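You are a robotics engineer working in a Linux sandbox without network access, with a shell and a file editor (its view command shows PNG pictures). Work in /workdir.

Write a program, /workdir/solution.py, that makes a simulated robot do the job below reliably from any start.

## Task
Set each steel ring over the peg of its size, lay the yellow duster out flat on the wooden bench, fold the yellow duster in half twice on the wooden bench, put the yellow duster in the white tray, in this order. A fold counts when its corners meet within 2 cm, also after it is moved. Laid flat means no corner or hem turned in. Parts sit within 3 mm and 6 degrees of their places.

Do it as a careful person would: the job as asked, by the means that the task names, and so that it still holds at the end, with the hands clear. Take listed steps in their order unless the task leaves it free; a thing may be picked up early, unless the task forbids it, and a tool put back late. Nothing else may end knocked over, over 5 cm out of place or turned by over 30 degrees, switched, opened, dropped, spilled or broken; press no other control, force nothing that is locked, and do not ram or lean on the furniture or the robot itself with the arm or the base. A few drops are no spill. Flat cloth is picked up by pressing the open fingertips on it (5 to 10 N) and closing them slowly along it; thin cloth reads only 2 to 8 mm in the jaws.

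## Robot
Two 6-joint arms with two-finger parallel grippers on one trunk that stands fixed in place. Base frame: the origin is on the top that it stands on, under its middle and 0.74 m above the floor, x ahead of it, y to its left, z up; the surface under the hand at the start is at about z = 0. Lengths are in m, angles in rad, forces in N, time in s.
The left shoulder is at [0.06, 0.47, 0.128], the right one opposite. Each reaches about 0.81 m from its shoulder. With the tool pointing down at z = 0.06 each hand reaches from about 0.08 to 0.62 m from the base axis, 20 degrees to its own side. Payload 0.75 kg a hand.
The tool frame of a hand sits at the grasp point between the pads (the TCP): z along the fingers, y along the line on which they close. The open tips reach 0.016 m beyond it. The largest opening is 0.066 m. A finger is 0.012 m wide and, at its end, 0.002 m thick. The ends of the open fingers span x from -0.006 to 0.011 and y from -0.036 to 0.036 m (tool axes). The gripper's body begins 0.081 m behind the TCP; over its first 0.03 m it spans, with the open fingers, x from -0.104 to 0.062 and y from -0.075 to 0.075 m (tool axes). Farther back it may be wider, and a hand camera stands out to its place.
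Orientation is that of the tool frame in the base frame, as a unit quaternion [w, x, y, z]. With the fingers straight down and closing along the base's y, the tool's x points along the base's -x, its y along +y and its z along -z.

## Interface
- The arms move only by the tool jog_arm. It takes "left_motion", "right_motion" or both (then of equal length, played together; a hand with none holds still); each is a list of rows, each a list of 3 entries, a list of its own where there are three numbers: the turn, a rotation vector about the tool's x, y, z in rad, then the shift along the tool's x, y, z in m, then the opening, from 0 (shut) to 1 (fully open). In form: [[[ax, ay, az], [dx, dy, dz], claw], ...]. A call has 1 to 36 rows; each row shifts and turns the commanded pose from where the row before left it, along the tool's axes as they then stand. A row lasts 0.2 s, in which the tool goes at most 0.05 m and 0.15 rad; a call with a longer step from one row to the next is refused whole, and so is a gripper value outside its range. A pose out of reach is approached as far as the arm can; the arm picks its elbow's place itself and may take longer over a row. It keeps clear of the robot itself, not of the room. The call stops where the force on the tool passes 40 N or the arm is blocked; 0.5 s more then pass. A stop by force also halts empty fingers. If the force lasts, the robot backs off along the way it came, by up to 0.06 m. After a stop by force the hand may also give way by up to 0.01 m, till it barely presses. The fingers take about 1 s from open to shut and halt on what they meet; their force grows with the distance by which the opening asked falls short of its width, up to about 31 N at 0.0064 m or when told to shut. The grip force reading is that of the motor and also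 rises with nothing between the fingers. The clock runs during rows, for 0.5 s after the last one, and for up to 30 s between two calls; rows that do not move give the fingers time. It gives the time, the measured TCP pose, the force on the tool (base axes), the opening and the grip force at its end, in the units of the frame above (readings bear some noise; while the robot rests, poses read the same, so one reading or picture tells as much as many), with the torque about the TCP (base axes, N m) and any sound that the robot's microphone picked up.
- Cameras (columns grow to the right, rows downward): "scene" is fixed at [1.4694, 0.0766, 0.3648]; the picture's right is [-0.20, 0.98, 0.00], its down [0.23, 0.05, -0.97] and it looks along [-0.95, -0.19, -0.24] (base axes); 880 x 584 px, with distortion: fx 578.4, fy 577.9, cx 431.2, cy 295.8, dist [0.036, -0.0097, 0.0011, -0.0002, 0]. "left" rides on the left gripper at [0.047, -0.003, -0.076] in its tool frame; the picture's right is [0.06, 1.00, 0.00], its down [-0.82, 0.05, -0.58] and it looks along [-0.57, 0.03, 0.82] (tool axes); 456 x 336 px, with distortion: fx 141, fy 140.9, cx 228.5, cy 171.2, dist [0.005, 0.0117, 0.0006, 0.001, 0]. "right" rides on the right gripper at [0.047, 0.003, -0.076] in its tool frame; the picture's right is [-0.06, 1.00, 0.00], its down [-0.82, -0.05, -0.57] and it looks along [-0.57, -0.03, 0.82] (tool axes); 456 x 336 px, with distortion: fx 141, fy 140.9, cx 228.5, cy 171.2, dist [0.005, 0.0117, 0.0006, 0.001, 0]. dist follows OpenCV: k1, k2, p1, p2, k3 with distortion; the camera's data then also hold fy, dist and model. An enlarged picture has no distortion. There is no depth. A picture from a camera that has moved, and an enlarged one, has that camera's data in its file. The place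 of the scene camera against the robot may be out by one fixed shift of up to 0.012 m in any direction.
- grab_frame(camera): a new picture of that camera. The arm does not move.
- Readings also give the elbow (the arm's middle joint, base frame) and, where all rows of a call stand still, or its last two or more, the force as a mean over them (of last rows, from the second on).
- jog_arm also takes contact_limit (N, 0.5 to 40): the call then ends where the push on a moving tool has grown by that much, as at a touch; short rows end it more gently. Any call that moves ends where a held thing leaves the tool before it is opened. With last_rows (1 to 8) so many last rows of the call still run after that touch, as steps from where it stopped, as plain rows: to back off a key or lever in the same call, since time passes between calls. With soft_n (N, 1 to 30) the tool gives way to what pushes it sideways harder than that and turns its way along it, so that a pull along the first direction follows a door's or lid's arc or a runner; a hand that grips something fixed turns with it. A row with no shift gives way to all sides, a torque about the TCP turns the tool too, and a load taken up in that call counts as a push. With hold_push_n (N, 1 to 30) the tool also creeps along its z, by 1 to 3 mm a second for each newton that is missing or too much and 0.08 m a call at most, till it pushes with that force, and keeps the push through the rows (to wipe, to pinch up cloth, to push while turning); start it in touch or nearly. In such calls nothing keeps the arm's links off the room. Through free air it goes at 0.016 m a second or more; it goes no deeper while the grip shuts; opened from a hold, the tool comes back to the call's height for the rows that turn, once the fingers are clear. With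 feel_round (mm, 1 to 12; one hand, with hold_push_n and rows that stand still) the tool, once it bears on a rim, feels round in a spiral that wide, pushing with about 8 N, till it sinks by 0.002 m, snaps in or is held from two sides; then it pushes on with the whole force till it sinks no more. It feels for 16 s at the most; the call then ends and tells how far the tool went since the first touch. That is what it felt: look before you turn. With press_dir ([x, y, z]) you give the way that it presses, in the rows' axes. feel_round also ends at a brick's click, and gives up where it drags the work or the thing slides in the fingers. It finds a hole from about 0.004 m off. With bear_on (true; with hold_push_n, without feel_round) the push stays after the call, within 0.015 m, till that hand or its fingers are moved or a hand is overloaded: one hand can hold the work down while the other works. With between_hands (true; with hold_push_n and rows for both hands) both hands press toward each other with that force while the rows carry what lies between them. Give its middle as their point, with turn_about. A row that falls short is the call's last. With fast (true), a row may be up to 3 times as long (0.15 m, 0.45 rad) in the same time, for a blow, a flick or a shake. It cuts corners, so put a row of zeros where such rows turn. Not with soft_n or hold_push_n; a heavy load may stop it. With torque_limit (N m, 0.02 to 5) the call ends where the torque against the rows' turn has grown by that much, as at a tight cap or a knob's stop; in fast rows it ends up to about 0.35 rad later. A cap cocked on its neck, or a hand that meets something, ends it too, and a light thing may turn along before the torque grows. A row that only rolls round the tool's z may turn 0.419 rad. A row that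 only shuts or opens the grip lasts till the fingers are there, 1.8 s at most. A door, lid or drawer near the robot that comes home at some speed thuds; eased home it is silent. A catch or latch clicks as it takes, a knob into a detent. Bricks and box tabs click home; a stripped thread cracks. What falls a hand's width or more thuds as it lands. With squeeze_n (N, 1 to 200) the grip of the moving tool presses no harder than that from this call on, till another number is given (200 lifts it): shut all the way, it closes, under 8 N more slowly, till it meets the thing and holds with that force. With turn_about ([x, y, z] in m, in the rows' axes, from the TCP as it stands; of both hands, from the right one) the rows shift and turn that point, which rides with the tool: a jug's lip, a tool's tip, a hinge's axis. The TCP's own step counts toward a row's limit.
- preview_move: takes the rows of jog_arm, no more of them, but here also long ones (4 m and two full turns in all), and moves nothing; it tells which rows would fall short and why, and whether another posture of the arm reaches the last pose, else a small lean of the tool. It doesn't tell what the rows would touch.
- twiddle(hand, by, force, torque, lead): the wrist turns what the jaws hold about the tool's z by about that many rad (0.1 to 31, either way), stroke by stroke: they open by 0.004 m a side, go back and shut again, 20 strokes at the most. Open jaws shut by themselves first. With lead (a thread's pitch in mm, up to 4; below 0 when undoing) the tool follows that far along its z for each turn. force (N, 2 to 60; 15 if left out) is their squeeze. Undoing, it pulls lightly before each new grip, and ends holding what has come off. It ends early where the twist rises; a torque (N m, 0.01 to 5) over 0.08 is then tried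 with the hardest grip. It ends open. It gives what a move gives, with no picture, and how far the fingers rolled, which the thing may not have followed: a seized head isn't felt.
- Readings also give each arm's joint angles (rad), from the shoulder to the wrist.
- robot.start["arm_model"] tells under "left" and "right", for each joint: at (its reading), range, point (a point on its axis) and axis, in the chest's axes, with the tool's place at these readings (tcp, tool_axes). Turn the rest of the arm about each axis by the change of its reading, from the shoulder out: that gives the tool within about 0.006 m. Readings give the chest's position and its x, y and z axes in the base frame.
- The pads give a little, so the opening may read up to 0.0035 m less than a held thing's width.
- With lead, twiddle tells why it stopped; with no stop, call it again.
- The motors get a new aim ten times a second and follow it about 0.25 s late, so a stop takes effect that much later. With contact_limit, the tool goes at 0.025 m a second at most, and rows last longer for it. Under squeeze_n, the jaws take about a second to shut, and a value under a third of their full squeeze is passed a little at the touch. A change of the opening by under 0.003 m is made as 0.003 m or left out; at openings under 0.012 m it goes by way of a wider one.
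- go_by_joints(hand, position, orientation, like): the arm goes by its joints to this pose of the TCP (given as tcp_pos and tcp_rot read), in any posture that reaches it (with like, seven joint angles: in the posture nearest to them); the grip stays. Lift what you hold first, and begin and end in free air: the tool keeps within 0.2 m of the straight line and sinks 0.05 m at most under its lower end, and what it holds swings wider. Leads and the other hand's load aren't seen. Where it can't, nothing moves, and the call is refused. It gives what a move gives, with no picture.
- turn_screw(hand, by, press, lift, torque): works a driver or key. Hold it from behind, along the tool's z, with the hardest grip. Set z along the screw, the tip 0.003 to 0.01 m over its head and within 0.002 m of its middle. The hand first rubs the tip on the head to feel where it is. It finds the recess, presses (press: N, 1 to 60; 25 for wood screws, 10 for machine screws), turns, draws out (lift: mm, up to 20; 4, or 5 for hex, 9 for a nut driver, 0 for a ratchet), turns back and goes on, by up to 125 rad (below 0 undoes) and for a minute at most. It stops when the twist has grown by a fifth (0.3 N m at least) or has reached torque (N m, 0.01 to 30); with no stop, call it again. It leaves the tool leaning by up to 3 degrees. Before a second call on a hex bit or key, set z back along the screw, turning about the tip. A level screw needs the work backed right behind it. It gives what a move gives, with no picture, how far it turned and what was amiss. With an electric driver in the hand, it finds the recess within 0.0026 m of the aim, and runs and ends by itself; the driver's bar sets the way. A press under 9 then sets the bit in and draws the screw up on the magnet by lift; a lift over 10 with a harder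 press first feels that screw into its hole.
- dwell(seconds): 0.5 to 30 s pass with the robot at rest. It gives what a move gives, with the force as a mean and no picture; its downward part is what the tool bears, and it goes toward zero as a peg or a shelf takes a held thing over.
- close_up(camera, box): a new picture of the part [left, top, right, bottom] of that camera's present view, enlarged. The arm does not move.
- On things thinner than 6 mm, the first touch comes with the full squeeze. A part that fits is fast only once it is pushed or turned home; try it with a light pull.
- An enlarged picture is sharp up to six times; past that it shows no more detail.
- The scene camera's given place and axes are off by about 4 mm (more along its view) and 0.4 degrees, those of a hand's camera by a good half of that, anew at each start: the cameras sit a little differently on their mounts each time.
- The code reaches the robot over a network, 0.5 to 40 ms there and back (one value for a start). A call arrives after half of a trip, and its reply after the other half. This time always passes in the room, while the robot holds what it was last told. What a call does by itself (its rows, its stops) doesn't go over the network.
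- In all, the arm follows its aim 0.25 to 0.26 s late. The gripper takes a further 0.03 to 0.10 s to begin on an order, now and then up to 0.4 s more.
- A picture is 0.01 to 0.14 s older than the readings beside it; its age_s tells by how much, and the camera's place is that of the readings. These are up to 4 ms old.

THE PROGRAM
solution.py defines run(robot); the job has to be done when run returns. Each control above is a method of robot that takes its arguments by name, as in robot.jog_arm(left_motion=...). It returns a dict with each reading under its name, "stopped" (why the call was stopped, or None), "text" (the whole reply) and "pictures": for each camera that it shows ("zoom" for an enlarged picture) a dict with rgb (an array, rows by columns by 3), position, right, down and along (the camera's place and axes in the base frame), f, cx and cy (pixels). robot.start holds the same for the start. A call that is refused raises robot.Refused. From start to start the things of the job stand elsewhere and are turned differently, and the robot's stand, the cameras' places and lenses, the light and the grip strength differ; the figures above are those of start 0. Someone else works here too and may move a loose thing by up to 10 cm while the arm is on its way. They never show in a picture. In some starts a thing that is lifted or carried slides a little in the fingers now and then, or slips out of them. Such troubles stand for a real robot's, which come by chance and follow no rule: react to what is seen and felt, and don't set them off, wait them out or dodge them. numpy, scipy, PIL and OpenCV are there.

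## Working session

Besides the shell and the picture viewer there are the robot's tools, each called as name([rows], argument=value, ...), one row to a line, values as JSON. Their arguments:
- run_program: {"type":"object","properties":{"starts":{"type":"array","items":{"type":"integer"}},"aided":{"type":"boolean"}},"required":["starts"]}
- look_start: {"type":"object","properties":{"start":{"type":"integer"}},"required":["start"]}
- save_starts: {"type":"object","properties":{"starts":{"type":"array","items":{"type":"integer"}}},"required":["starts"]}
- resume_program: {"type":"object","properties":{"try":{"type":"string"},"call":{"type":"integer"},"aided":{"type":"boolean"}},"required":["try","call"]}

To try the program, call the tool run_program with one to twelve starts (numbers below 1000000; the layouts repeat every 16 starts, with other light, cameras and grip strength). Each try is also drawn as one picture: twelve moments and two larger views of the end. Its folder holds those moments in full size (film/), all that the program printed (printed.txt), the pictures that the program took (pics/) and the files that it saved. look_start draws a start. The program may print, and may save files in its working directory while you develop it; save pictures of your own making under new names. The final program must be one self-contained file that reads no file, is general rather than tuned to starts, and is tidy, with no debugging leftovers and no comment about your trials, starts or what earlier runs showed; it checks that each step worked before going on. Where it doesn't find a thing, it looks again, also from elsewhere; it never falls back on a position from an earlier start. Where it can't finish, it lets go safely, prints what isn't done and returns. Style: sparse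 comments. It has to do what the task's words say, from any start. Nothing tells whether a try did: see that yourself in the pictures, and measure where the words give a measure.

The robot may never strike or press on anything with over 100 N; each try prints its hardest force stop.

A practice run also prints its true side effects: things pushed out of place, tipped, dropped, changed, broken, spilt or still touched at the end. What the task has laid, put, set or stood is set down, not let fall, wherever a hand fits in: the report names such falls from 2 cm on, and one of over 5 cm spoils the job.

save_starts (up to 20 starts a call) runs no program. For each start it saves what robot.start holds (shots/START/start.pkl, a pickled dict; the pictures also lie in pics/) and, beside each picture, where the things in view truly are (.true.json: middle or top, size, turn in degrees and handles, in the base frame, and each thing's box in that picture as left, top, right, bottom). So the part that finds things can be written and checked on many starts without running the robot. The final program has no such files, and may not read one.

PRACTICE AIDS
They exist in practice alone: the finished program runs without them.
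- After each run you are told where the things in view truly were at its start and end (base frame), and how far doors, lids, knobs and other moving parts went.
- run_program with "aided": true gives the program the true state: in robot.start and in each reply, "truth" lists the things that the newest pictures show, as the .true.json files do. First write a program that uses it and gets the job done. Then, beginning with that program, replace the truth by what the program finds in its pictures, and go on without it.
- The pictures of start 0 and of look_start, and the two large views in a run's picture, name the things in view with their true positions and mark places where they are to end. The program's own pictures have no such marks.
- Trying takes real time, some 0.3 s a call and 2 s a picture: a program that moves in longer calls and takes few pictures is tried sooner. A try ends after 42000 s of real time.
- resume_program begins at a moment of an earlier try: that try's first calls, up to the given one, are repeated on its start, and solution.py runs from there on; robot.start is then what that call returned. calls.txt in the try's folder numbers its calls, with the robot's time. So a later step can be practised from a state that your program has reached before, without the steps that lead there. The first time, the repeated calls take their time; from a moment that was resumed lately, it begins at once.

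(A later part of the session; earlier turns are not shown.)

run_program(starts=[160,161,162,163,168,169,170,171,172,173,174,175], aided=true)

```text
start 160: the program ran to its end; ended at 668 s after 528 calls; force stops 0; side effects: gauge duster is still touched; picture: runs/030_start160/film.png
truly, at the start (base frame, m): eight millimetre setting ring middle [0.262, -0.141, 0.007], turned -117.0 degrees; twelve millimetre setting ring middle [0.474, -0.058, 0.007], turned 151.0 degrees; sixteen millimetre setting ring middle [0.505, -0.175, 0.017], turned 74.0 degrees; twenty millimetre setting ring middle [0.585, 0.052, 0.007], turned -152.0 degrees; twenty-four millimetre setting ring middle [0.37, -0.119, 0.017], turned 113.0 degrees; thirty millimetre setting ring middle [0.652, -0.19, 0.017], turned 75.0 degrees; yellow duster middle [0.49, 0.115, 0.019], its own corners [[0.46, 0.045, 0.001], [0.412, 0.153, 0.001], [0.454, 0.189, 0.001], [0.581, 0.144, 0.001]], 23% lying open; wooden bench top [0.335, -0.05, 0.0], turned 90.0 degrees; white tray top [0.584, 0.359, 0.003], turned 91.0 degrees; blue t-shirt middle [0.338, -0.522, 0.044], its own corners (two of the hem, then the upper outer ends) [[0.33, -0.428, 0.003], [0.356, -0.532, 0.002], [0.209, -0.441, 0.012], [0.397, -0.453, 0.001]], the middle of its top edge [0.306, -0.632, 0.005], 12% lying open; duster tray middle [0.584, 0.359, 0.011], turned 91.0 degrees; ring stand middle [0.53, -0.3, 0.027], turned 90.0 degrees
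truly, at the end (base frame, m): eight millimetre setting ring middle [0.665, -0.3, 0.033], turned -163.0 degrees; twelve millimetre setting ring middle [0.624, -0.299, 0.033], turned 109.0 degrees; sixteen millimetre setting ring middle [0.579, -0.299, 0.033], turned 61.0 degrees; twenty millimetre setting ring middle [0.528, -0.299, 0.033], turned 133.0 degrees; twenty-four millimetre setting ring middle [0.472, -0.299, 0.033], turned 85.0 degrees; thirty millimetre setting ring middle [0.411, -0.299, 0.033], turned 76.0 degrees; yellow duster middle [0.264, 0.237, 0.009], its own corners [[0.217, 0.409, 0.043], [0.21, 0.221, 0.014], [0.262, 0.059, 0.001], [0.24, 0.132, 0.006]], 36% lying open; wooden bench top [0.335, -0.05, 0.0], turned 90.0 degrees; white tray top [0.584, 0.359, 0.003], turned 91.0 degrees; duster tray middle [0.584, 0.359, 0.011], turned 91.0 degrees; red kit board middle [0.53, -0.22, 0.008], turned 90.0 degrees; square column middle [0.425, 0.327, -0.31], turned 90.0 degrees

start 161: the program ran to its end; ended at 657 s after 535 calls; force stops 0; side effects: gauge duster is still touched; picture: runs/030_start161/film.png
truly, at the start (base frame, m): eight millimetre setting ring middle [0.706, -0.071, 0.007], turned -20.0 degrees; twelve millimetre setting ring middle [0.714, -0.162, 0.007], turned 120.0 degrees; sixteen millimetre setting ring middle [0.546, -0.191, 0.017], turned -34.0 degrees; twenty millimetre setting ring middle [0.369, -0.235, 0.017], turned 174.0 degrees; twenty-four millimetre setting ring middle [0.433, -0.091, 0.013], turned -27.0 degrees; thirty millimetre setting ring middle [0.617, -0.052, 0.007], turned -29.0 degrees; yellow duster middle [0.513, 0.066, 0.019], its own corners [[0.511, -0.01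, 0.002], [0.43, 0.081, 0.004], [0.46, 0.119, 0.001], [0.616, 0.117, 0.001]], 27% lying open; wooden bench top [0.335, -0.05, 0.0], turned 90.0 degrees; white tray top [0.585, 0.37, 0.003], turned 90.0 degrees; blue t-shirt middle [0.338, -0.522, 0.044], its own corners (two of the hem, then the upper outer ends) [[0.33, -0.428, 0.003], [0.356, -0.532, 0.002], [0.209, -0.441, 0.012], [0.397, -0.453, 0.001]], the middle of its top edge [0.306, -0.632, 0.005], 12% lying open; duster tray middle [0.585, 0.37, 0.011], turned 90.0 degrees; ring stand middle [0.53, -0.3, 0.027], turned 90.0 degrees
truly, at the end (base frame, m): eight millimetre setting ring middle [0.663, -0.3, 0.033], turned -29.0 degrees; twelve millimetre setting ring middle [0.622, -0.301, 0.033], turned 131.0 degrees; sixteen millimetre setting ring middle [0.577, -0.3, 0.033], turned -45.0 degrees; twenty millimetre setting ring middle [0.526, -0.301, 0.033], turned 145.0 degrees; twenty-four millimetre setting ring middle [0.471, -0.3, 0.033], turned -93.0 degrees; thirty millimetre setting ring middle [0.41, -0.3, 0.033], turned -38.0 degrees; yellow duster middle [0.287, 0.087, 0.001], its own corners [[0.151, -0.073, 0.006], [0.44, -0.045, 0.016], [0.425, 0.243, 0.003], [0.13, 0.222, 0.0]], 99% lying open; wooden bench top [0.335, -0.05, 0.0], turned 90.0 degrees; white tray top [0.585, 0.37, 0.003], turned 90.0 degrees; blue t-shirt middle [0.338, -0.522, 0.044], its own corners (two of the hem, then the upper outer ends) [[0.33, -0.428, 0.003], [0.356, -0.532, 0.002], [0.209, -0.441, 0.012], [0.397, -0.453, 0.001]], the middle of its top edge [0.306, -0.632, 0.005], 12% lying open; ring stand middle [0.529, -0.3, 0.027], turned 90.0 degrees; beige kit board middle [0.395, 0.17, -0.189], turned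 90.0 degrees; red kit board middle [0.53, -0.22, 0.008], turned 90.0 degrees; fixture base middle [0.325, 0.13, -0.355], turned 90.0 degrees; square column middle [0.425, 0.327, -0.31], turned 90.0 degrees

start 162: the program ran to its end; ended at 668 s after 540 calls; force stops 0; side effects: gauge duster is still touched; picture: runs/030_start162/film.png
truly, at the start (base frame, m): eight millimetre setting ring middle [0.318, -0.146, 0.007], turned 92.0 degrees; twelve millimetre setting ring middle [0.398, -0.037, 0.007], turned 13.0 degrees; sixteen millimetre setting ring middle [0.528, -0.225, 0.017], turned 167.0 degrees; twenty millimetre setting ring middle [0.564, 0.032, 0.007], turned -179.0 degrees; twenty-four millimetre setting ring middle [0.322, -0.228, 0.007], turned 113.0 degrees; thirty millimetre setting ring middle [0.643, -0.116, 0.017], turned 28.0 degrees; yellow duster middle [0.515, 0.15, 0.019], its own corners [[0.504, 0.07, 0.001], [0.43, 0.158, 0.001], [0.437, 0.196, 0.002], [0.581, 0.164, 0.001]], 26% lying open; wooden bench top [0.335, -0.05, 0.0], turned 90.0 degrees; white tray top [0.601, 0.35, 0.003], turned 88.0 degrees; red kit board middle [0.53, -0.22, 0.008], turned 90.0 degrees; ring stand middle [0.53, -0.3, 0.027], turned 90.0 degrees; duster tray middle [0.601, 0.35, 0.011], turned 88.0 degrees
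truly, at the end (base frame, m): eight millimetre setting ring middle [0.663, -0.299, 0.033], turned 61.0 degrees; twelve millimetre setting ring middle [0.623, -0.299, 0.033], turned -26.0 degrees; sixteen millimetre setting ring middle [0.577, -0.299, 0.033], turned 154.0 degrees; twenty millimetre setting ring middle [0.526, -0.299, 0.033], turned 155.0 degrees; twenty-four millimetre setting ring middle [0.471, -0.299, 0.033], turned 93.0 degrees; thirty millimetre setting ring middle [0.41, -0.299, 0.033], turned 24.0 degrees; yellow duster middle [0.293, 0.11, 0.006], its own corners [[0.147, -0.039, 0.001], [0.384, -0.001, 0.037], [0.387, 0.226, 0.051], [0.167, 0.244, 0.017]], 88% lying open; wooden bench top [0.335, -0.05, 0.0], turned 90.0 degrees; white tray top [0.601, 0.35, 0.003], turned 88.0 degrees; duster tray middle [0.601, 0.35, 0.011], turned 88.0 degrees; beige kit board middle [0.395, 0.17, -0.189], turned 90.0 degrees; red kit board middle [0.53, -0.22, 0.008], turned 90.0 degrees; ring stand middle [0.529, -0.299, 0.027], turned 90.0 degrees; square column middle [0.425, 0.327, -0.31], turned 90.0 degrees; square column middle [0.495, 0.327, -0.31], turned 90.0 degrees; dowel pin middle [0.38, -0.065, -0.348], turned 90.0 degrees

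start 163: the program ran to its end; ended at 645 s after 510 calls; force stops 0; side effects: gauge duster is still touched; picture: runs/030_start163/film.png
truly, at the start (base frame, m): eight millimetre setting ring middle [0.412, -0.162, 0.017], turned -169.0 degrees; twelve millimetre setting ring middle [0.309, -0.157, 0.007], turned -54.0 degrees; sixteen millimetre setting ring middle [0.501, -0.196, 0.017], turned 138.0 degrees; twenty millimetre setting ring middle [0.386, -0.215, 0.017], turned 16.0 degrees; twenty-four millimetre setting ring middle [0.61, -0.133, 0.017], turned -127.0 degrees; thirty millimetre setting ring middle [0.486, -0.066, 0.007], turned -170.0 degrees; yellow duster middle [0.55, 0.092, 0.018], its own corners [[0.541, 0.021, 0.001], [0.464, 0.101, 0.013], [0.48, 0.149, 0.008], [0.614, 0.119, 0.001]], 26% lying open; wooden bench top [0.335, -0.05, 0.0], turned 90.0 degrees; white tray top [0.603, 0.338, 0.003], turned 88.0 degrees; blue t-shirt middle [0.338, -0.522, 0.044], its own corners (two of the hem, then the upper outer ends) [[0.33, -0.428, 0.003], [0.356, -0.532, 0.002], [0.209, -0.441, 0.012], [0.397, -0.453, 0.001]], the middle of its top edge [0.306, -0.632, 0.005], 12% lying open; duster tray middle [0.603, 0.338, 0.011], turned 88.0 degrees; beige kit board middle [0.395, 0.17, -0.189], turned 90.0 degrees
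truly, at the end (base frame, m): eight millimetre setting ring middle [0.664, -0.299, 0.033], turned 163.0 degrees; twelve millimetre setting ring middle [0.623, -0.299, 0.033], turned -73.0 degrees; sixteen millimetre setting ring middle [0.577, -0.299, 0.033], turned 107.0 degrees; twenty millimetre setting ring middle [0.527, -0.299, 0.033], turned -2.0 degrees; twenty-four millimetre setting ring middle [0.471, -0.299, 0.033], turned -136.0 degrees; thirty millimetre setting ring middle [0.41, -0.299, 0.033], turned 172.0 degrees; yellow duster middle [0.287, 0.081, 0.007], its own corners [[0.415, 0.237, 0.001], [0.432, -0.046, 0.008], [0.177, -0.056, 0.046], [0.169, 0.195, 0.049]], 94% lying open; wooden bench top [0.335, -0.05, 0.0], turned 90.0 degrees; white tray top [0.603, 0.338, 0.003], turned 88.0 degrees; grey kit board middle [0.088, 0.17, -0.189], turned 90.0 degrees; window cover middle [0.048, 0.375, -0.18], turned 90.0 degrees; beige kit board middle [0.395, 0.17, -0.189], turned 90.0 degrees; red kit board middle [0.53, -0.22, 0.008], turned 90.0 degrees; plated test nut middle [0.41, 0.46, -0.183], turned 90.0 degrees; ring stand middle [0.53, -0.299, 0.027], turned 90.0 degrees; green kit board middle [0.088, 0.13, -0.356], turned 90.0 degrees

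start 168: the program ran to its end; ended at 722 s after 621 calls; force stops 0; side effects: gauge duster is still touched; picture: runs/030_start168/film.png
truly, at the start (base frame, m): eight millimetre setting ring middle [0.689, -0.174, 0.017], turned 74.0 degrees; twelve millimetre setting ring middle [0.619, -0.003, 0.007], turned -25.0 degrees; sixteen millimetre setting ring middle [0.577, -0.184, 0.017], turned 68.0 degrees; twenty millimetre setting ring middle [0.438, -0.135, 0.017], turned -77.0 degrees; twenty-four millimetre setting ring middle [0.337, -0.156, 0.007], turned 20.0 degrees; thirty millimetre setting ring middle [0.396, -0.036, 0.007], turned -158.0 degrees; yellow duster middle [0.453, 0.097, 0.018], its own corners [[0.439, 0.032, 0.001], [0.391, 0.107, 0.001], [0.389, 0.165, 0.001], [0.525, 0.106, 0.001]], 24% lying open; wooden bench top [0.335, -0.05, 0.0], turned 90.0 degrees; white tray top [0.601, 0.358, 0.003], turned 94.0 degrees; blue t-shirt middle [0.338, -0.522, 0.044], its own corners (two of the hem, then the upper outer ends) [[0.33, -0.428, 0.003], [0.356, -0.532, 0.002], [0.209, -0.441, 0.012], [0.397, -0.453, 0.001]], the middle of its top edge [0.306, -0.632, 0.005], 12% lying open; duster tray middle [0.601, 0.358, 0.011], turned 94.0 degrees; ring stand middle [0.53, -0.3, 0.027], turned 90.0 degrees
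truly, at the end (base frame, m): eight millimetre setting ring middle [0.674, -0.303, 0.039], turned 60.0 degrees; twelve millimetre setting ring middle [0.633, -0.303, 0.038], turned -119.0 degrees; sixteen millimetre setting ring middle [0.588, -0.303, 0.037], turned 61.0 degrees; twenty millimetre setting ring middle [0.537, -0.303, 0.036], turned -106.0 degrees; twenty-four millimetre setting ring middle [0.481, -0.302, 0.035], turned 15.0 degrees; thirty millimetre setting ring middle [0.42, -0.302, 0.034], turned 175.0 degrees; yellow duster middle [0.228, 0.064, 0.004], its own corners [[0.296, -0.099, 0.001], [0.16, -0.036, 0.021], [0.097, 0.221, 0.002], [0.358, 0.162, 0.012]], 73% lying open; wooden bench top [0.335, -0.05, 0.0], turned 90.0 degrees; white tray top [0.601, 0.358, 0.003], turned 94.0 degrees; duster tray middle [0.601, 0.358, 0.011], turned 94.0 degrees; red kit board middle [0.528, -0.221, 0.008], turned 90.0 degrees; riser block middle [0.385, -0.132, -0.359], turned 90.0 degrees

start 169: the program ran to its end; ended at 702 s after 594 calls; force stops 0; side effects: gauge duster is still touched; picture: runs/030_start169/film.png
truly, at the start (base frame, m): eight millimetre setting ring middle [0.493, 0.039, 0.007], turned -57.0 degrees; twelve millimetre setting ring middle [0.39, 0.089, 0.007], turned -12.0 degrees; sixteen millimetre setting ring middle [0.496, -0.118, 0.017], turned 165.0 degrees; twenty millimetre setting ring middle [0.261, -0.034, 0.007], turned 90.0 degrees; twenty-four millimetre setting ring middle [0.346, -0.029, 0.013], turned -42.0 degrees; thirty millimetre setting ring middle [0.648, 0.038, 0.007], turned 31.0 degrees; yellow duster middle [0.5, 0.184, 0.018], its own corners [[0.486, 0.109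, 0.001], [0.41, 0.197, 0.001], [0.433, 0.237, 0.003], [0.566, 0.216, 0.003]], 27% lying open; wooden bench top [0.335, 0.05, 0.0], turned 90.0 degrees; white tray top [0.597, 0.468, 0.003], turned 91.0 degrees; blue t-shirt middle [0.338, -0.422, 0.044], its own corners (two of the hem, then the upper outer ends) [[0.33, -0.328, 0.003], [0.356, -0.432, 0.002], [0.209, -0.341, 0.012], [0.397, -0.353, 0.001]], the middle of its top edge [0.306, -0.532, 0.005], 12% lying open; ring stand middle [0.53, -0.2, 0.027], turned 90.0 degrees; red kit board middle [0.53, -0.12, 0.008], turned 90.0 degrees
truly, at the end (base frame, m): eight millimetre setting ring middle [0.663, -0.201, 0.033], turned -66.0 degrees; twelve millimetre setting ring middle [0.623, -0.2, 0.033], turned -66.0 degrees; sixteen millimetre setting ring middle [0.577, -0.2, 0.033], turned 162.0 degrees; twenty millimetre setting ring middle [0.526, -0.2, 0.033], turned 55.0 degrees; twenty-four millimetre setting ring middle [0.471, -0.2, 0.033], turned -16.0 degrees; thirty millimetre setting ring middle [0.41, -0.2, 0.033], turned -27.0 degrees; yellow duster middle [0.247, 0.281, 0.017], its own corners [[0.149, 0.188, 0.004], [0.29, 0.153, 0.017], [0.25, 0.225, 0.012], [0.244, 0.356, 0.001]], 32% lying open; wooden bench top [0.335, 0.05, 0.0], turned 90.0 degrees; white tray top [0.597, 0.468, 0.003], turned 91.0 degrees; blue t-shirt middle [0.338, -0.422, 0.044], its own corners (two of the hem, then the upper outer ends) [[0.33, -0.328, 0.003], [0.356, -0.432, 0.002], [0.209, -0.341, 0.012], [0.397, -0.353, 0.001]], the middle of its top edge [0.306, -0.532, 0.005], 12% lying open; beige kit board middle [0.395, 0.27, -0.189], turned 90.0 degrees; grey kit board middle [0.088, 0.27, -0.189], turned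 90.0 degrees; ring stand middle [0.529, -0.2, 0.027], turned 90.0 degrees; red kit board middle [0.53, -0.12, 0.008], turned 90.0 degrees; plated test nut middle [0.34, 0.505, -0.183], turned 90.0 degrees; duster tray middle [0.597, 0.468, 0.011], turned 91.0 degrees

start 170: the program ran to its end; ended at 702 s after 535 calls; force stops 0; side effects: gauge duster is still touched; picture: runs/030_start170/film.png
truly, at the start (base frame, m): eight millimetre setting ring middle [0.617, -0.219, 0.017], turned 170.0 degrees; twelve millimetre setting ring middle [0.701, -0.162, 0.015], turned -145.0 degrees; sixteen millimetre setting ring middle [0.492, -0.186, 0.017], turned 7.0 degrees; twenty millimetre setting ring middle [0.33, -0.255, 0.007], turned -155.0 degrees; twenty-four millimetre setting ring middle [0.42, -0.089, 0.013], turned -69.0 degrees; thirty millimetre setting ring middle [0.563, -0.113, 0.017], turned 1.0 degrees; yellow duster middle [0.546, 0.135, 0.018], its own corners [[0.55, 0.053, 0.001], [0.462, 0.133, 0.005], [0.462, 0.184, 0.001], [0.656, 0.185, 0.001]], 28% lying open; wooden bench top [0.335, -0.05, 0.0], turned 90.0 degrees; white tray top [0.595, 0.389, 0.003], turned 91.0 degrees; blue t-shirt middle [0.338, -0.522, 0.044], its own corners (two of the hem, then the upper outer ends) [[0.33, -0.428, 0.003], [0.356, -0.532, 0.002], [0.209, -0.441, 0.012], [0.397, -0.453, 0.001]], the middle of its top edge [0.306, -0.632, 0.005], 12% lying open; duster tray middle [0.595, 0.389, 0.011], turned 91.0 degrees
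truly, at the end (base frame, m): eight millimetre setting ring middle [0.663, -0.3, 0.033], turned 155.0 degrees; twelve millimetre setting ring middle [0.622, -0.3, 0.033], turned -137.0 degrees; sixteen millimetre setting ring middle [0.577, -0.3, 0.033], turned -14.0 degrees; twenty millimetre setting ring middle [0.527, -0.299, 0.033], turned -169.0 degrees; twenty-four millimetre setting ring middle [0.471, -0.3, 0.033], turned -132.0 degrees; thirty millimetre setting ring middle [0.41, -0.3, 0.033], turned -8.0 degrees; yellow duster middle [0.353, 0.437, 0.0], its own corners [[0.283, 0.576, -0.025], [0.297, 0.557, -0.022], [0.288, 0.293, 0.001], [0.282, 0.292, 0.006]], 48% lying open; wooden bench top [0.335, -0.05, 0.0], turned 90.0 degrees; white tray top [0.595, 0.389, 0.003], turned 91.0 degrees; duster tray middle [0.595, 0.389, 0.011], turned 91.0 degrees; blue t-shirt middle [0.338, -0.522, 0.044], its own corners (two of the hem, then the upper outer ends) [[0.33, -0.428, 0.003], [0.356, -0.532, 0.002], [0.209, -0.441, 0.012], [0.397, -0.453, 0.001]], the middle of its top edge [0.306, -0.632, 0.005], 12% lying open; ring stand middle [0.529, -0.3, 0.027], turned 90.0 degrees; red kit board middle [0.53, -0.22, 0.008], turned 90.0 degrees

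start 171: the program ran to its end; ended at 719 s after 562 calls; force stops 0; side effects: none; picture: runs/030_start171/film.png
truly, at the start (base frame, m): eight millimetre setting ring middle [0.322, -0.122, 0.007], turned -8.0 degrees; twelve millimetre setting ring middle [0.732, -0.223, 0.007], turned -33.0 degrees; sixteen millimetre setting ring middle [0.519, -0.2, 0.017], turned 149.0 degrees; twenty millimetre setting ring middle [0.425, -0.09, 0.013], turned 9.0 degrees; twenty-four millimetre setting ring middle [0.335, -0.227, 0.007], turned 82.0 degrees; thirty millimetre setting ring middle [0.565, -0.123, 0.017], turned -40.0 degrees; yellow duster middle [0.577, 0.086, 0.02], its own corners [[0.571, 0.008, 0.001], [0.49, 0.098, 0.001], [0.506, 0.135, 0.002], [0.693, 0.12, 0.001]], 26% lying open; wooden bench top [0.335, -0.05, 0.0], turned 90.0 degrees; white tray top [0.585, 0.354, 0.003], turned 93.0 degrees; blue t-shirt middle [0.338, -0.522, 0.044], its own corners (two of the hem, then the upper outer ends) [[0.33, -0.428, 0.003], [0.356, -0.532, 0.002], [0.209, -0.441, 0.012], [0.397, -0.453, 0.001]], the middle of its top edge [0.306, -0.632, 0.005], 12% lying open; duster tray middle [0.585, 0.354, 0.011], turned 93.0 degrees; ring stand middle [0.53, -0.3, 0.027], turned 90.0 degrees
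truly, at the end (base frame, m): eight millimetre setting ring middle [0.663, -0.3, 0.033], turned -42.0 degrees; twelve millimetre setting ring middle [0.622, -0.3, 0.033], turned -29.0 degrees; sixteen millimetre setting ring middle [0.577, -0.3, 0.033], turned -162.0 degrees; twenty millimetre setting ring middle [0.527, -0.299, 0.033], turned -64.0 degrees; twenty-four millimetre setting ring middle [0.471, -0.3, 0.033], turned 73.0 degrees; thirty millimetre setting ring middle [0.41, -0.3, 0.033], turned -49.0 degrees; yellow duster middle [0.356, 0.447, -0.001], its own corners [[0.31, 0.57, -0.047], [0.288, 0.573, -0.034], [0.277, 0.299, 0.007], [0.282, 0.309, 0.004]], 47% lying open; wooden bench top [0.335, -0.05, 0.0], turned 90.0 degrees; white tray top [0.585, 0.354, 0.003], turned 93.0 degrees; blue t-shirt middle [0.338, -0.522, 0.044], its own corners (two of the hem, then the upper outer ends) [[0.33, -0.428, 0.003], [0.356, -0.532, 0.002], [0.209, -0.441, 0.012], [0.397, -0.453, 0.001]], the middle of its top edge [0.306, -0.632, 0.005], 12% lying open; ring stand middle [0.529, -0.3, 0.027], turned 90.0 degrees; red kit board middle [0.53, -0.22, 0.008], turned 90.0 degrees; duster tray middle [0.585, 0.354, 0.011], turned 93.0 degrees

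start 172: the program ran to its end; ended at 704 s after 555 calls; force stops 0; side effects: gauge duster is still touched; picture: runs/030_start172/film.png
truly, at the start (base frame, m): eight millimetre setting ring middle [0.429, -0.027, 0.007], turned -119.0 degrees; twelve millimetre setting ring middle [0.63, 0.045, 0.007], turned 92.0 degrees; sixteen millimetre setting ring middle [0.521, -0.179, 0.017], turned 82.0 degrees; twenty millimetre setting ring middle [0.585, -0.12, 0.017], turned -15.0 degrees; twenty-four millimetre setting ring middle [0.344, -0.142, 0.012], turned -121.0 degrees; thirty millimetre setting ring middle [0.672, -0.122, 0.017], turned 50.0 degrees; yellow duster middle [0.523, 0.072, 0.019], its own corners [[0.488, -0.007, 0.001], [0.443, 0.093, 0.001], [0.465, 0.134, 0.001], [0.634, 0.114, 0.001]], 26% lying open; wooden bench top [0.335, -0.05, 0.0], turned 90.0 degrees; white tray top [0.599, 0.339, 0.003], turned 82.0 degrees; blue t-shirt middle [0.338, -0.522, 0.044], its own corners (two of the hem, then the upper outer ends) [[0.33, -0.428, 0.003], [0.356, -0.532, 0.002], [0.209, -0.441, 0.012], [0.397, -0.453, 0.001]], the middle of its top edge [0.306, -0.632, 0.005], 12% lying open; duster tray middle [0.599, 0.339, 0.011], turned 82.0 degrees; ring stand middle [0.53, -0.3, 0.027], turned 90.0 degrees
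truly, at the end (base frame, m): eight millimetre setting ring middle [0.664, -0.299, 0.033], turned -166.0 degrees; twelve millimetre setting ring middle [0.623, -0.299, 0.033], turned 17.0 degrees; sixteen millimetre setting ring middle [0.577, -0.299, 0.033], turned 65.0 degrees; twenty millimetre setting ring middle [0.527, -0.299, 0.033], turned -26.0 degrees; twenty-four millimetre setting ring middle [0.472, -0.299, 0.033], turned -108.0 degrees; thirty millimetre setting ring middle [0.411, -0.299, 0.033], turned 48.0 degrees; yellow duster middle [0.278, 0.094, 0.002], its own corners [[0.412, 0.247, 0.002], [0.422, -0.03, 0.009], [0.142, -0.067, 0.005], [0.125, 0.224, 0.0]], 98% lying open; wooden bench top [0.335, -0.05, 0.0], turned 90.0 degrees; white tray top [0.599, 0.339, 0.003], turned 82.0 degrees; blue t-shirt middle [0.338, -0.522, 0.044], its own corners (two of the hem, then the upper outer ends) [[0.33, -0.428, 0.003], [0.356, -0.532, 0.002], [0.209, -0.441, 0.012], [0.397, -0.453, 0.001]], the middle of its top edge [0.306, -0.632, 0.005], 12% lying open; ring stand middle [0.53, -0.299, 0.027], turned 90.0 degrees; red kit board middle [0.53, -0.22, 0.008], turned 90.0 degrees; square column middle [0.425, 0.327, -0.31], turned 90.0 degrees

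start 173: the program ran to its end; ended at 660 s after 500 calls; force stops 0; side effects: gauge duster is still touched; picture: runs/030_start173/film.png
truly, at the start (base frame, m): eight millimetre setting ring middle [0.417, 0.012, 0.007], turned 128.0 degrees; twelve millimetre setting ring middle [0.721, -0.246, 0.007], turned -90.0 degrees; sixteen millimetre setting ring middle [0.533, -0.176, 0.017], turned 77.0 degrees; twenty millimetre setting ring middle [0.494, -0.094, 0.014], turned -52.0 degrees; twenty-four millimetre setting ring middle [0.385, -0.172, 0.017], turned -84.0 degrees; thirty millimetre setting ring middle [0.698, -0.084, 0.012], turned 14.0 degrees; yellow duster middle [0.528, 0.116, 0.02], its own corners [[0.525, 0.03, 0.001], [0.444, 0.126, 0.007], [0.457, 0.183, 0.001], [0.647, 0.145, 0.001]], 28% lying open; wooden bench top [0.335, -0.05, 0.0], turned 90.0 degrees; white tray top [0.607, 0.392, 0.003], turned 93.0 degrees; blue t-shirt middle [0.338, -0.522, 0.044], its own corners (two of the hem, then the upper outer ends) [[0.33, -0.428, 0.003], [0.356, -0.532, 0.002], [0.209, -0.441, 0.012], [0.397, -0.453, 0.001]], the middle of its top edge [0.306, -0.632, 0.005], 12% lying open; ring stand middle [0.53, -0.3, 0.027], turned 90.0 degrees
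truly, at the end (base frame, m): eight millimetre setting ring middle [0.664, -0.299, 0.033], turned 92.0 degrees; twelve millimetre setting ring middle [0.623, -0.299, 0.033], turned -89.0 degrees; sixteen millimetre setting ring middle [0.578, -0.298, 0.033], turned 63.0 degrees; twenty millimetre setting ring middle [0.527, -0.298, 0.033], turned -116.0 degrees; twenty-four millimetre setting ring middle [0.471, -0.297, 0.033], turned -103.0 degrees; thirty millimetre setting ring middle [0.41, -0.297, 0.033], turned 6.0 degrees; yellow duster middle [0.61, 0.084, 0.195], its own corners [[0.602, 0.209, 0.344], [0.596, -0.063, 0.328], [0.603, -0.037, 0.052], [0.602, 0.232, 0.06]], 13% lying open; wooden bench top [0.335, -0.05, 0.0], turned 90.0 degrees; white tray top [0.607, 0.392, 0.003], turned 93.0 degrees; red kit board middle [0.53, -0.22, 0.008], turned 90.0 degrees; duster tray middle [0.607, 0.392, 0.011], turned 93.0 degrees; ring stand middle [0.53, -0.298, 0.027], turned 90.0 degrees

start 174: the program ran to its end; ended at 652 s after 526 calls; force stops 0; side effects: gauge duster is still touched; picture: runs/030_start174/film.png
truly, at the start (base frame, m): eight millimetre setting ring middle [0.54, -0.145, 0.017], turned -155.0 degrees; twelve millimetre setting ring middle [0.642, -0.208, 0.017], turned -24.0 degrees; sixteen millimetre setting ring middle [0.498, -0.23, 0.017], turned 156.0 degrees; twenty millimetre setting ring middle [0.367, 0.023, 0.007], turned -55.0 degrees; twenty-four millimetre setting ring middle [0.35, -0.134, 0.013], turned 123.0 degrees; thirty millimetre setting ring middle [0.471, -0.135, 0.017], turned -32.0 degrees; yellow duster middle [0.528, 0.117, 0.017], its own corners [[0.508, 0.049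, 0.002], [0.455, 0.151, 0.001], [0.464, 0.201, 0.001], [0.628, 0.136, 0.001]], 26% lying open; wooden bench top [0.335, -0.05, 0.0], turned 90.0 degrees; white tray top [0.59, 0.344, 0.003], turned 86.0 degrees; blue t-shirt middle [0.338, -0.522, 0.044], its own corners (two of the hem, then the upper outer ends) [[0.33, -0.428, 0.003], [0.356, -0.532, 0.002], [0.209, -0.441, 0.012], [0.397, -0.453, 0.001]], the middle of its top edge [0.306, -0.632, 0.005], 12% lying open; duster tray middle [0.59, 0.344, 0.011], turned 86.0 degrees; beige kit board middle [0.395, 0.17, -0.189], turned 90.0 degrees; ring stand middle [0.53, -0.3, 0.027], turned 90.0 degrees; plated test nut middle [0.41, 0.46, -0.183], turned 90.0 degrees
truly, at the end (base frame, m): eight millimetre setting ring middle [0.665, -0.299, 0.033], turned -164.0 degrees; twelve millimetre setting ring middle [0.624, -0.299, 0.033], turned -29.0 degrees; sixteen millimetre setting ring middle [0.578, -0.3, 0.033], turned 153.0 degrees; twenty millimetre setting ring middle [0.527, -0.3, 0.033], turned -93.0 degrees; twenty-four millimetre setting ring middle [0.472, -0.299, 0.033], turned 140.0 degrees; thirty millimetre setting ring middle [0.411, -0.299, 0.033], turned 15.0 degrees; yellow duster middle [0.225, 0.052, 0.006], its own corners [[0.289, -0.033, 0.002], [0.144, 0.207, 0.018], [0.372, 0.105, 0.011], [0.218, -0.057, 0.001]], 49% lying open; wooden bench top [0.335, -0.05, 0.0], turned 90.0 degrees; white tray top [0.59, 0.344, 0.003], turned 86.0 degrees; grey kit board middle [0.088, 0.17, -0.189], turned 90.0 degrees; window cover middle [0.048, 0.375, -0.18], turned 90.0 degrees; beige kit board middle [0.395, 0.17, -0.189], turned 90.0 degrees; red kit board middle [0.53, -0.22, 0.008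], turned 90.0 degrees; ring stand middle [0.53, -0.3, 0.027], turned 90.0 degrees; green kit board middle [0.088, 0.13, -0.356], turned 90.0 degrees; plated test nut middle [0.41, 0.46, -0.183], turned 90.0 degrees

start 175: the program ran to its end; ended at 723 s after 598 calls; force stops 0; side effects: gauge duster is still touched; picture: runs/030_start175/film.png
truly, at the start (base frame, m): eight millimetre setting ring middle [0.391, 0.006, 0.007], turned 153.0 degrees; twelve millimetre setting ring middle [0.468, -0.186, 0.017], turned 3.0 degrees; sixteen millimetre setting ring middle [0.551, -0.22, 0.017], turned 150.0 degrees; twenty millimetre setting ring middle [0.669, 0.032, 0.007], turned 9.0 degrees; twenty-four millimetre setting ring middle [0.332, -0.129, 0.007], turned -159.0 degrees; thirty millimetre setting ring middle [0.677, -0.144, 0.017], turned 74.0 degrees; yellow duster middle [0.527, 0.134, 0.019], its own corners [[0.506, 0.065, 0.001], [0.448, 0.158, 0.001], [0.458, 0.189, 0.003], [0.602, 0.148, 0.001]], 25% lying open; wooden bench top [0.335, -0.05, 0.0], turned 90.0 degrees; white tray top [0.6, 0.351, 0.003], turned 84.0 degrees; blue t-shirt middle [0.338, -0.522, 0.044], its own corners (two of the hem, then the upper outer ends) [[0.33, -0.428, 0.003], [0.356, -0.532, 0.002], [0.209, -0.441, 0.012], [0.397, -0.453, 0.001]], the middle of its top edge [0.306, -0.632, 0.005], 12% lying open; duster tray middle [0.6, 0.351, 0.011], turned 84.0 degrees; bolt jig middle [0.465, 0.17, -0.177], turned 90.0 degrees; ring stand middle [0.53, -0.3, 0.027], turned 90.0 degrees; beige kit board middle [0.395, 0.17, -0.189], turned 90.0 degrees; hardened washer middle [0.48, 0.325, -0.18], turned 90.0 degrees
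truly, at the end (base frame, m): eight millimetre setting ring middle [0.66, -0.302, 0.033], turned 107.0 degrees; twelve millimetre setting ring middle [0.618, -0.303, 0.033], turned -24.0 degrees; sixteen millimetre setting ring middle [0.573, -0.302, 0.033], turned 152.0 degrees; twenty millimetre setting ring middle [0.522, -0.302, 0.033], turned -69.0 degrees; twenty-four millimetre setting ring middle [0.467, -0.302, 0.033], turned 180.0 degrees; thirty millimetre setting ring middle [0.406, -0.302, 0.033], turned 69.0 degrees; yellow duster middle [0.277, 0.123, 0.095], its own corners [[0.211, 0.102, 0.006], [0.3, 0.104, 0.006], [0.284, 0.206, 0.057], [0.239, 0.167, 0.232]], 18% lying open; wooden bench top [0.335, -0.05, 0.0], turned 90.0 degrees; white tray top [0.6, 0.351, 0.003], turned 84.0 degrees; blue t-shirt middle [0.338, -0.522, 0.044], its own corners (two of the hem, then the upper outer ends) [[0.33, -0.428, 0.003], [0.356, -0.532, 0.002], [0.209, -0.441, 0.012], [0.397, -0.453, 0.001]], the middle of its top edge [0.306, -0.632, 0.005], 12% lying open; ring stand middle [0.525, -0.303, 0.027], turned 90.0 degrees; red kit board middle [0.526, -0.221, 0.008], turned 90.0 degrees
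```

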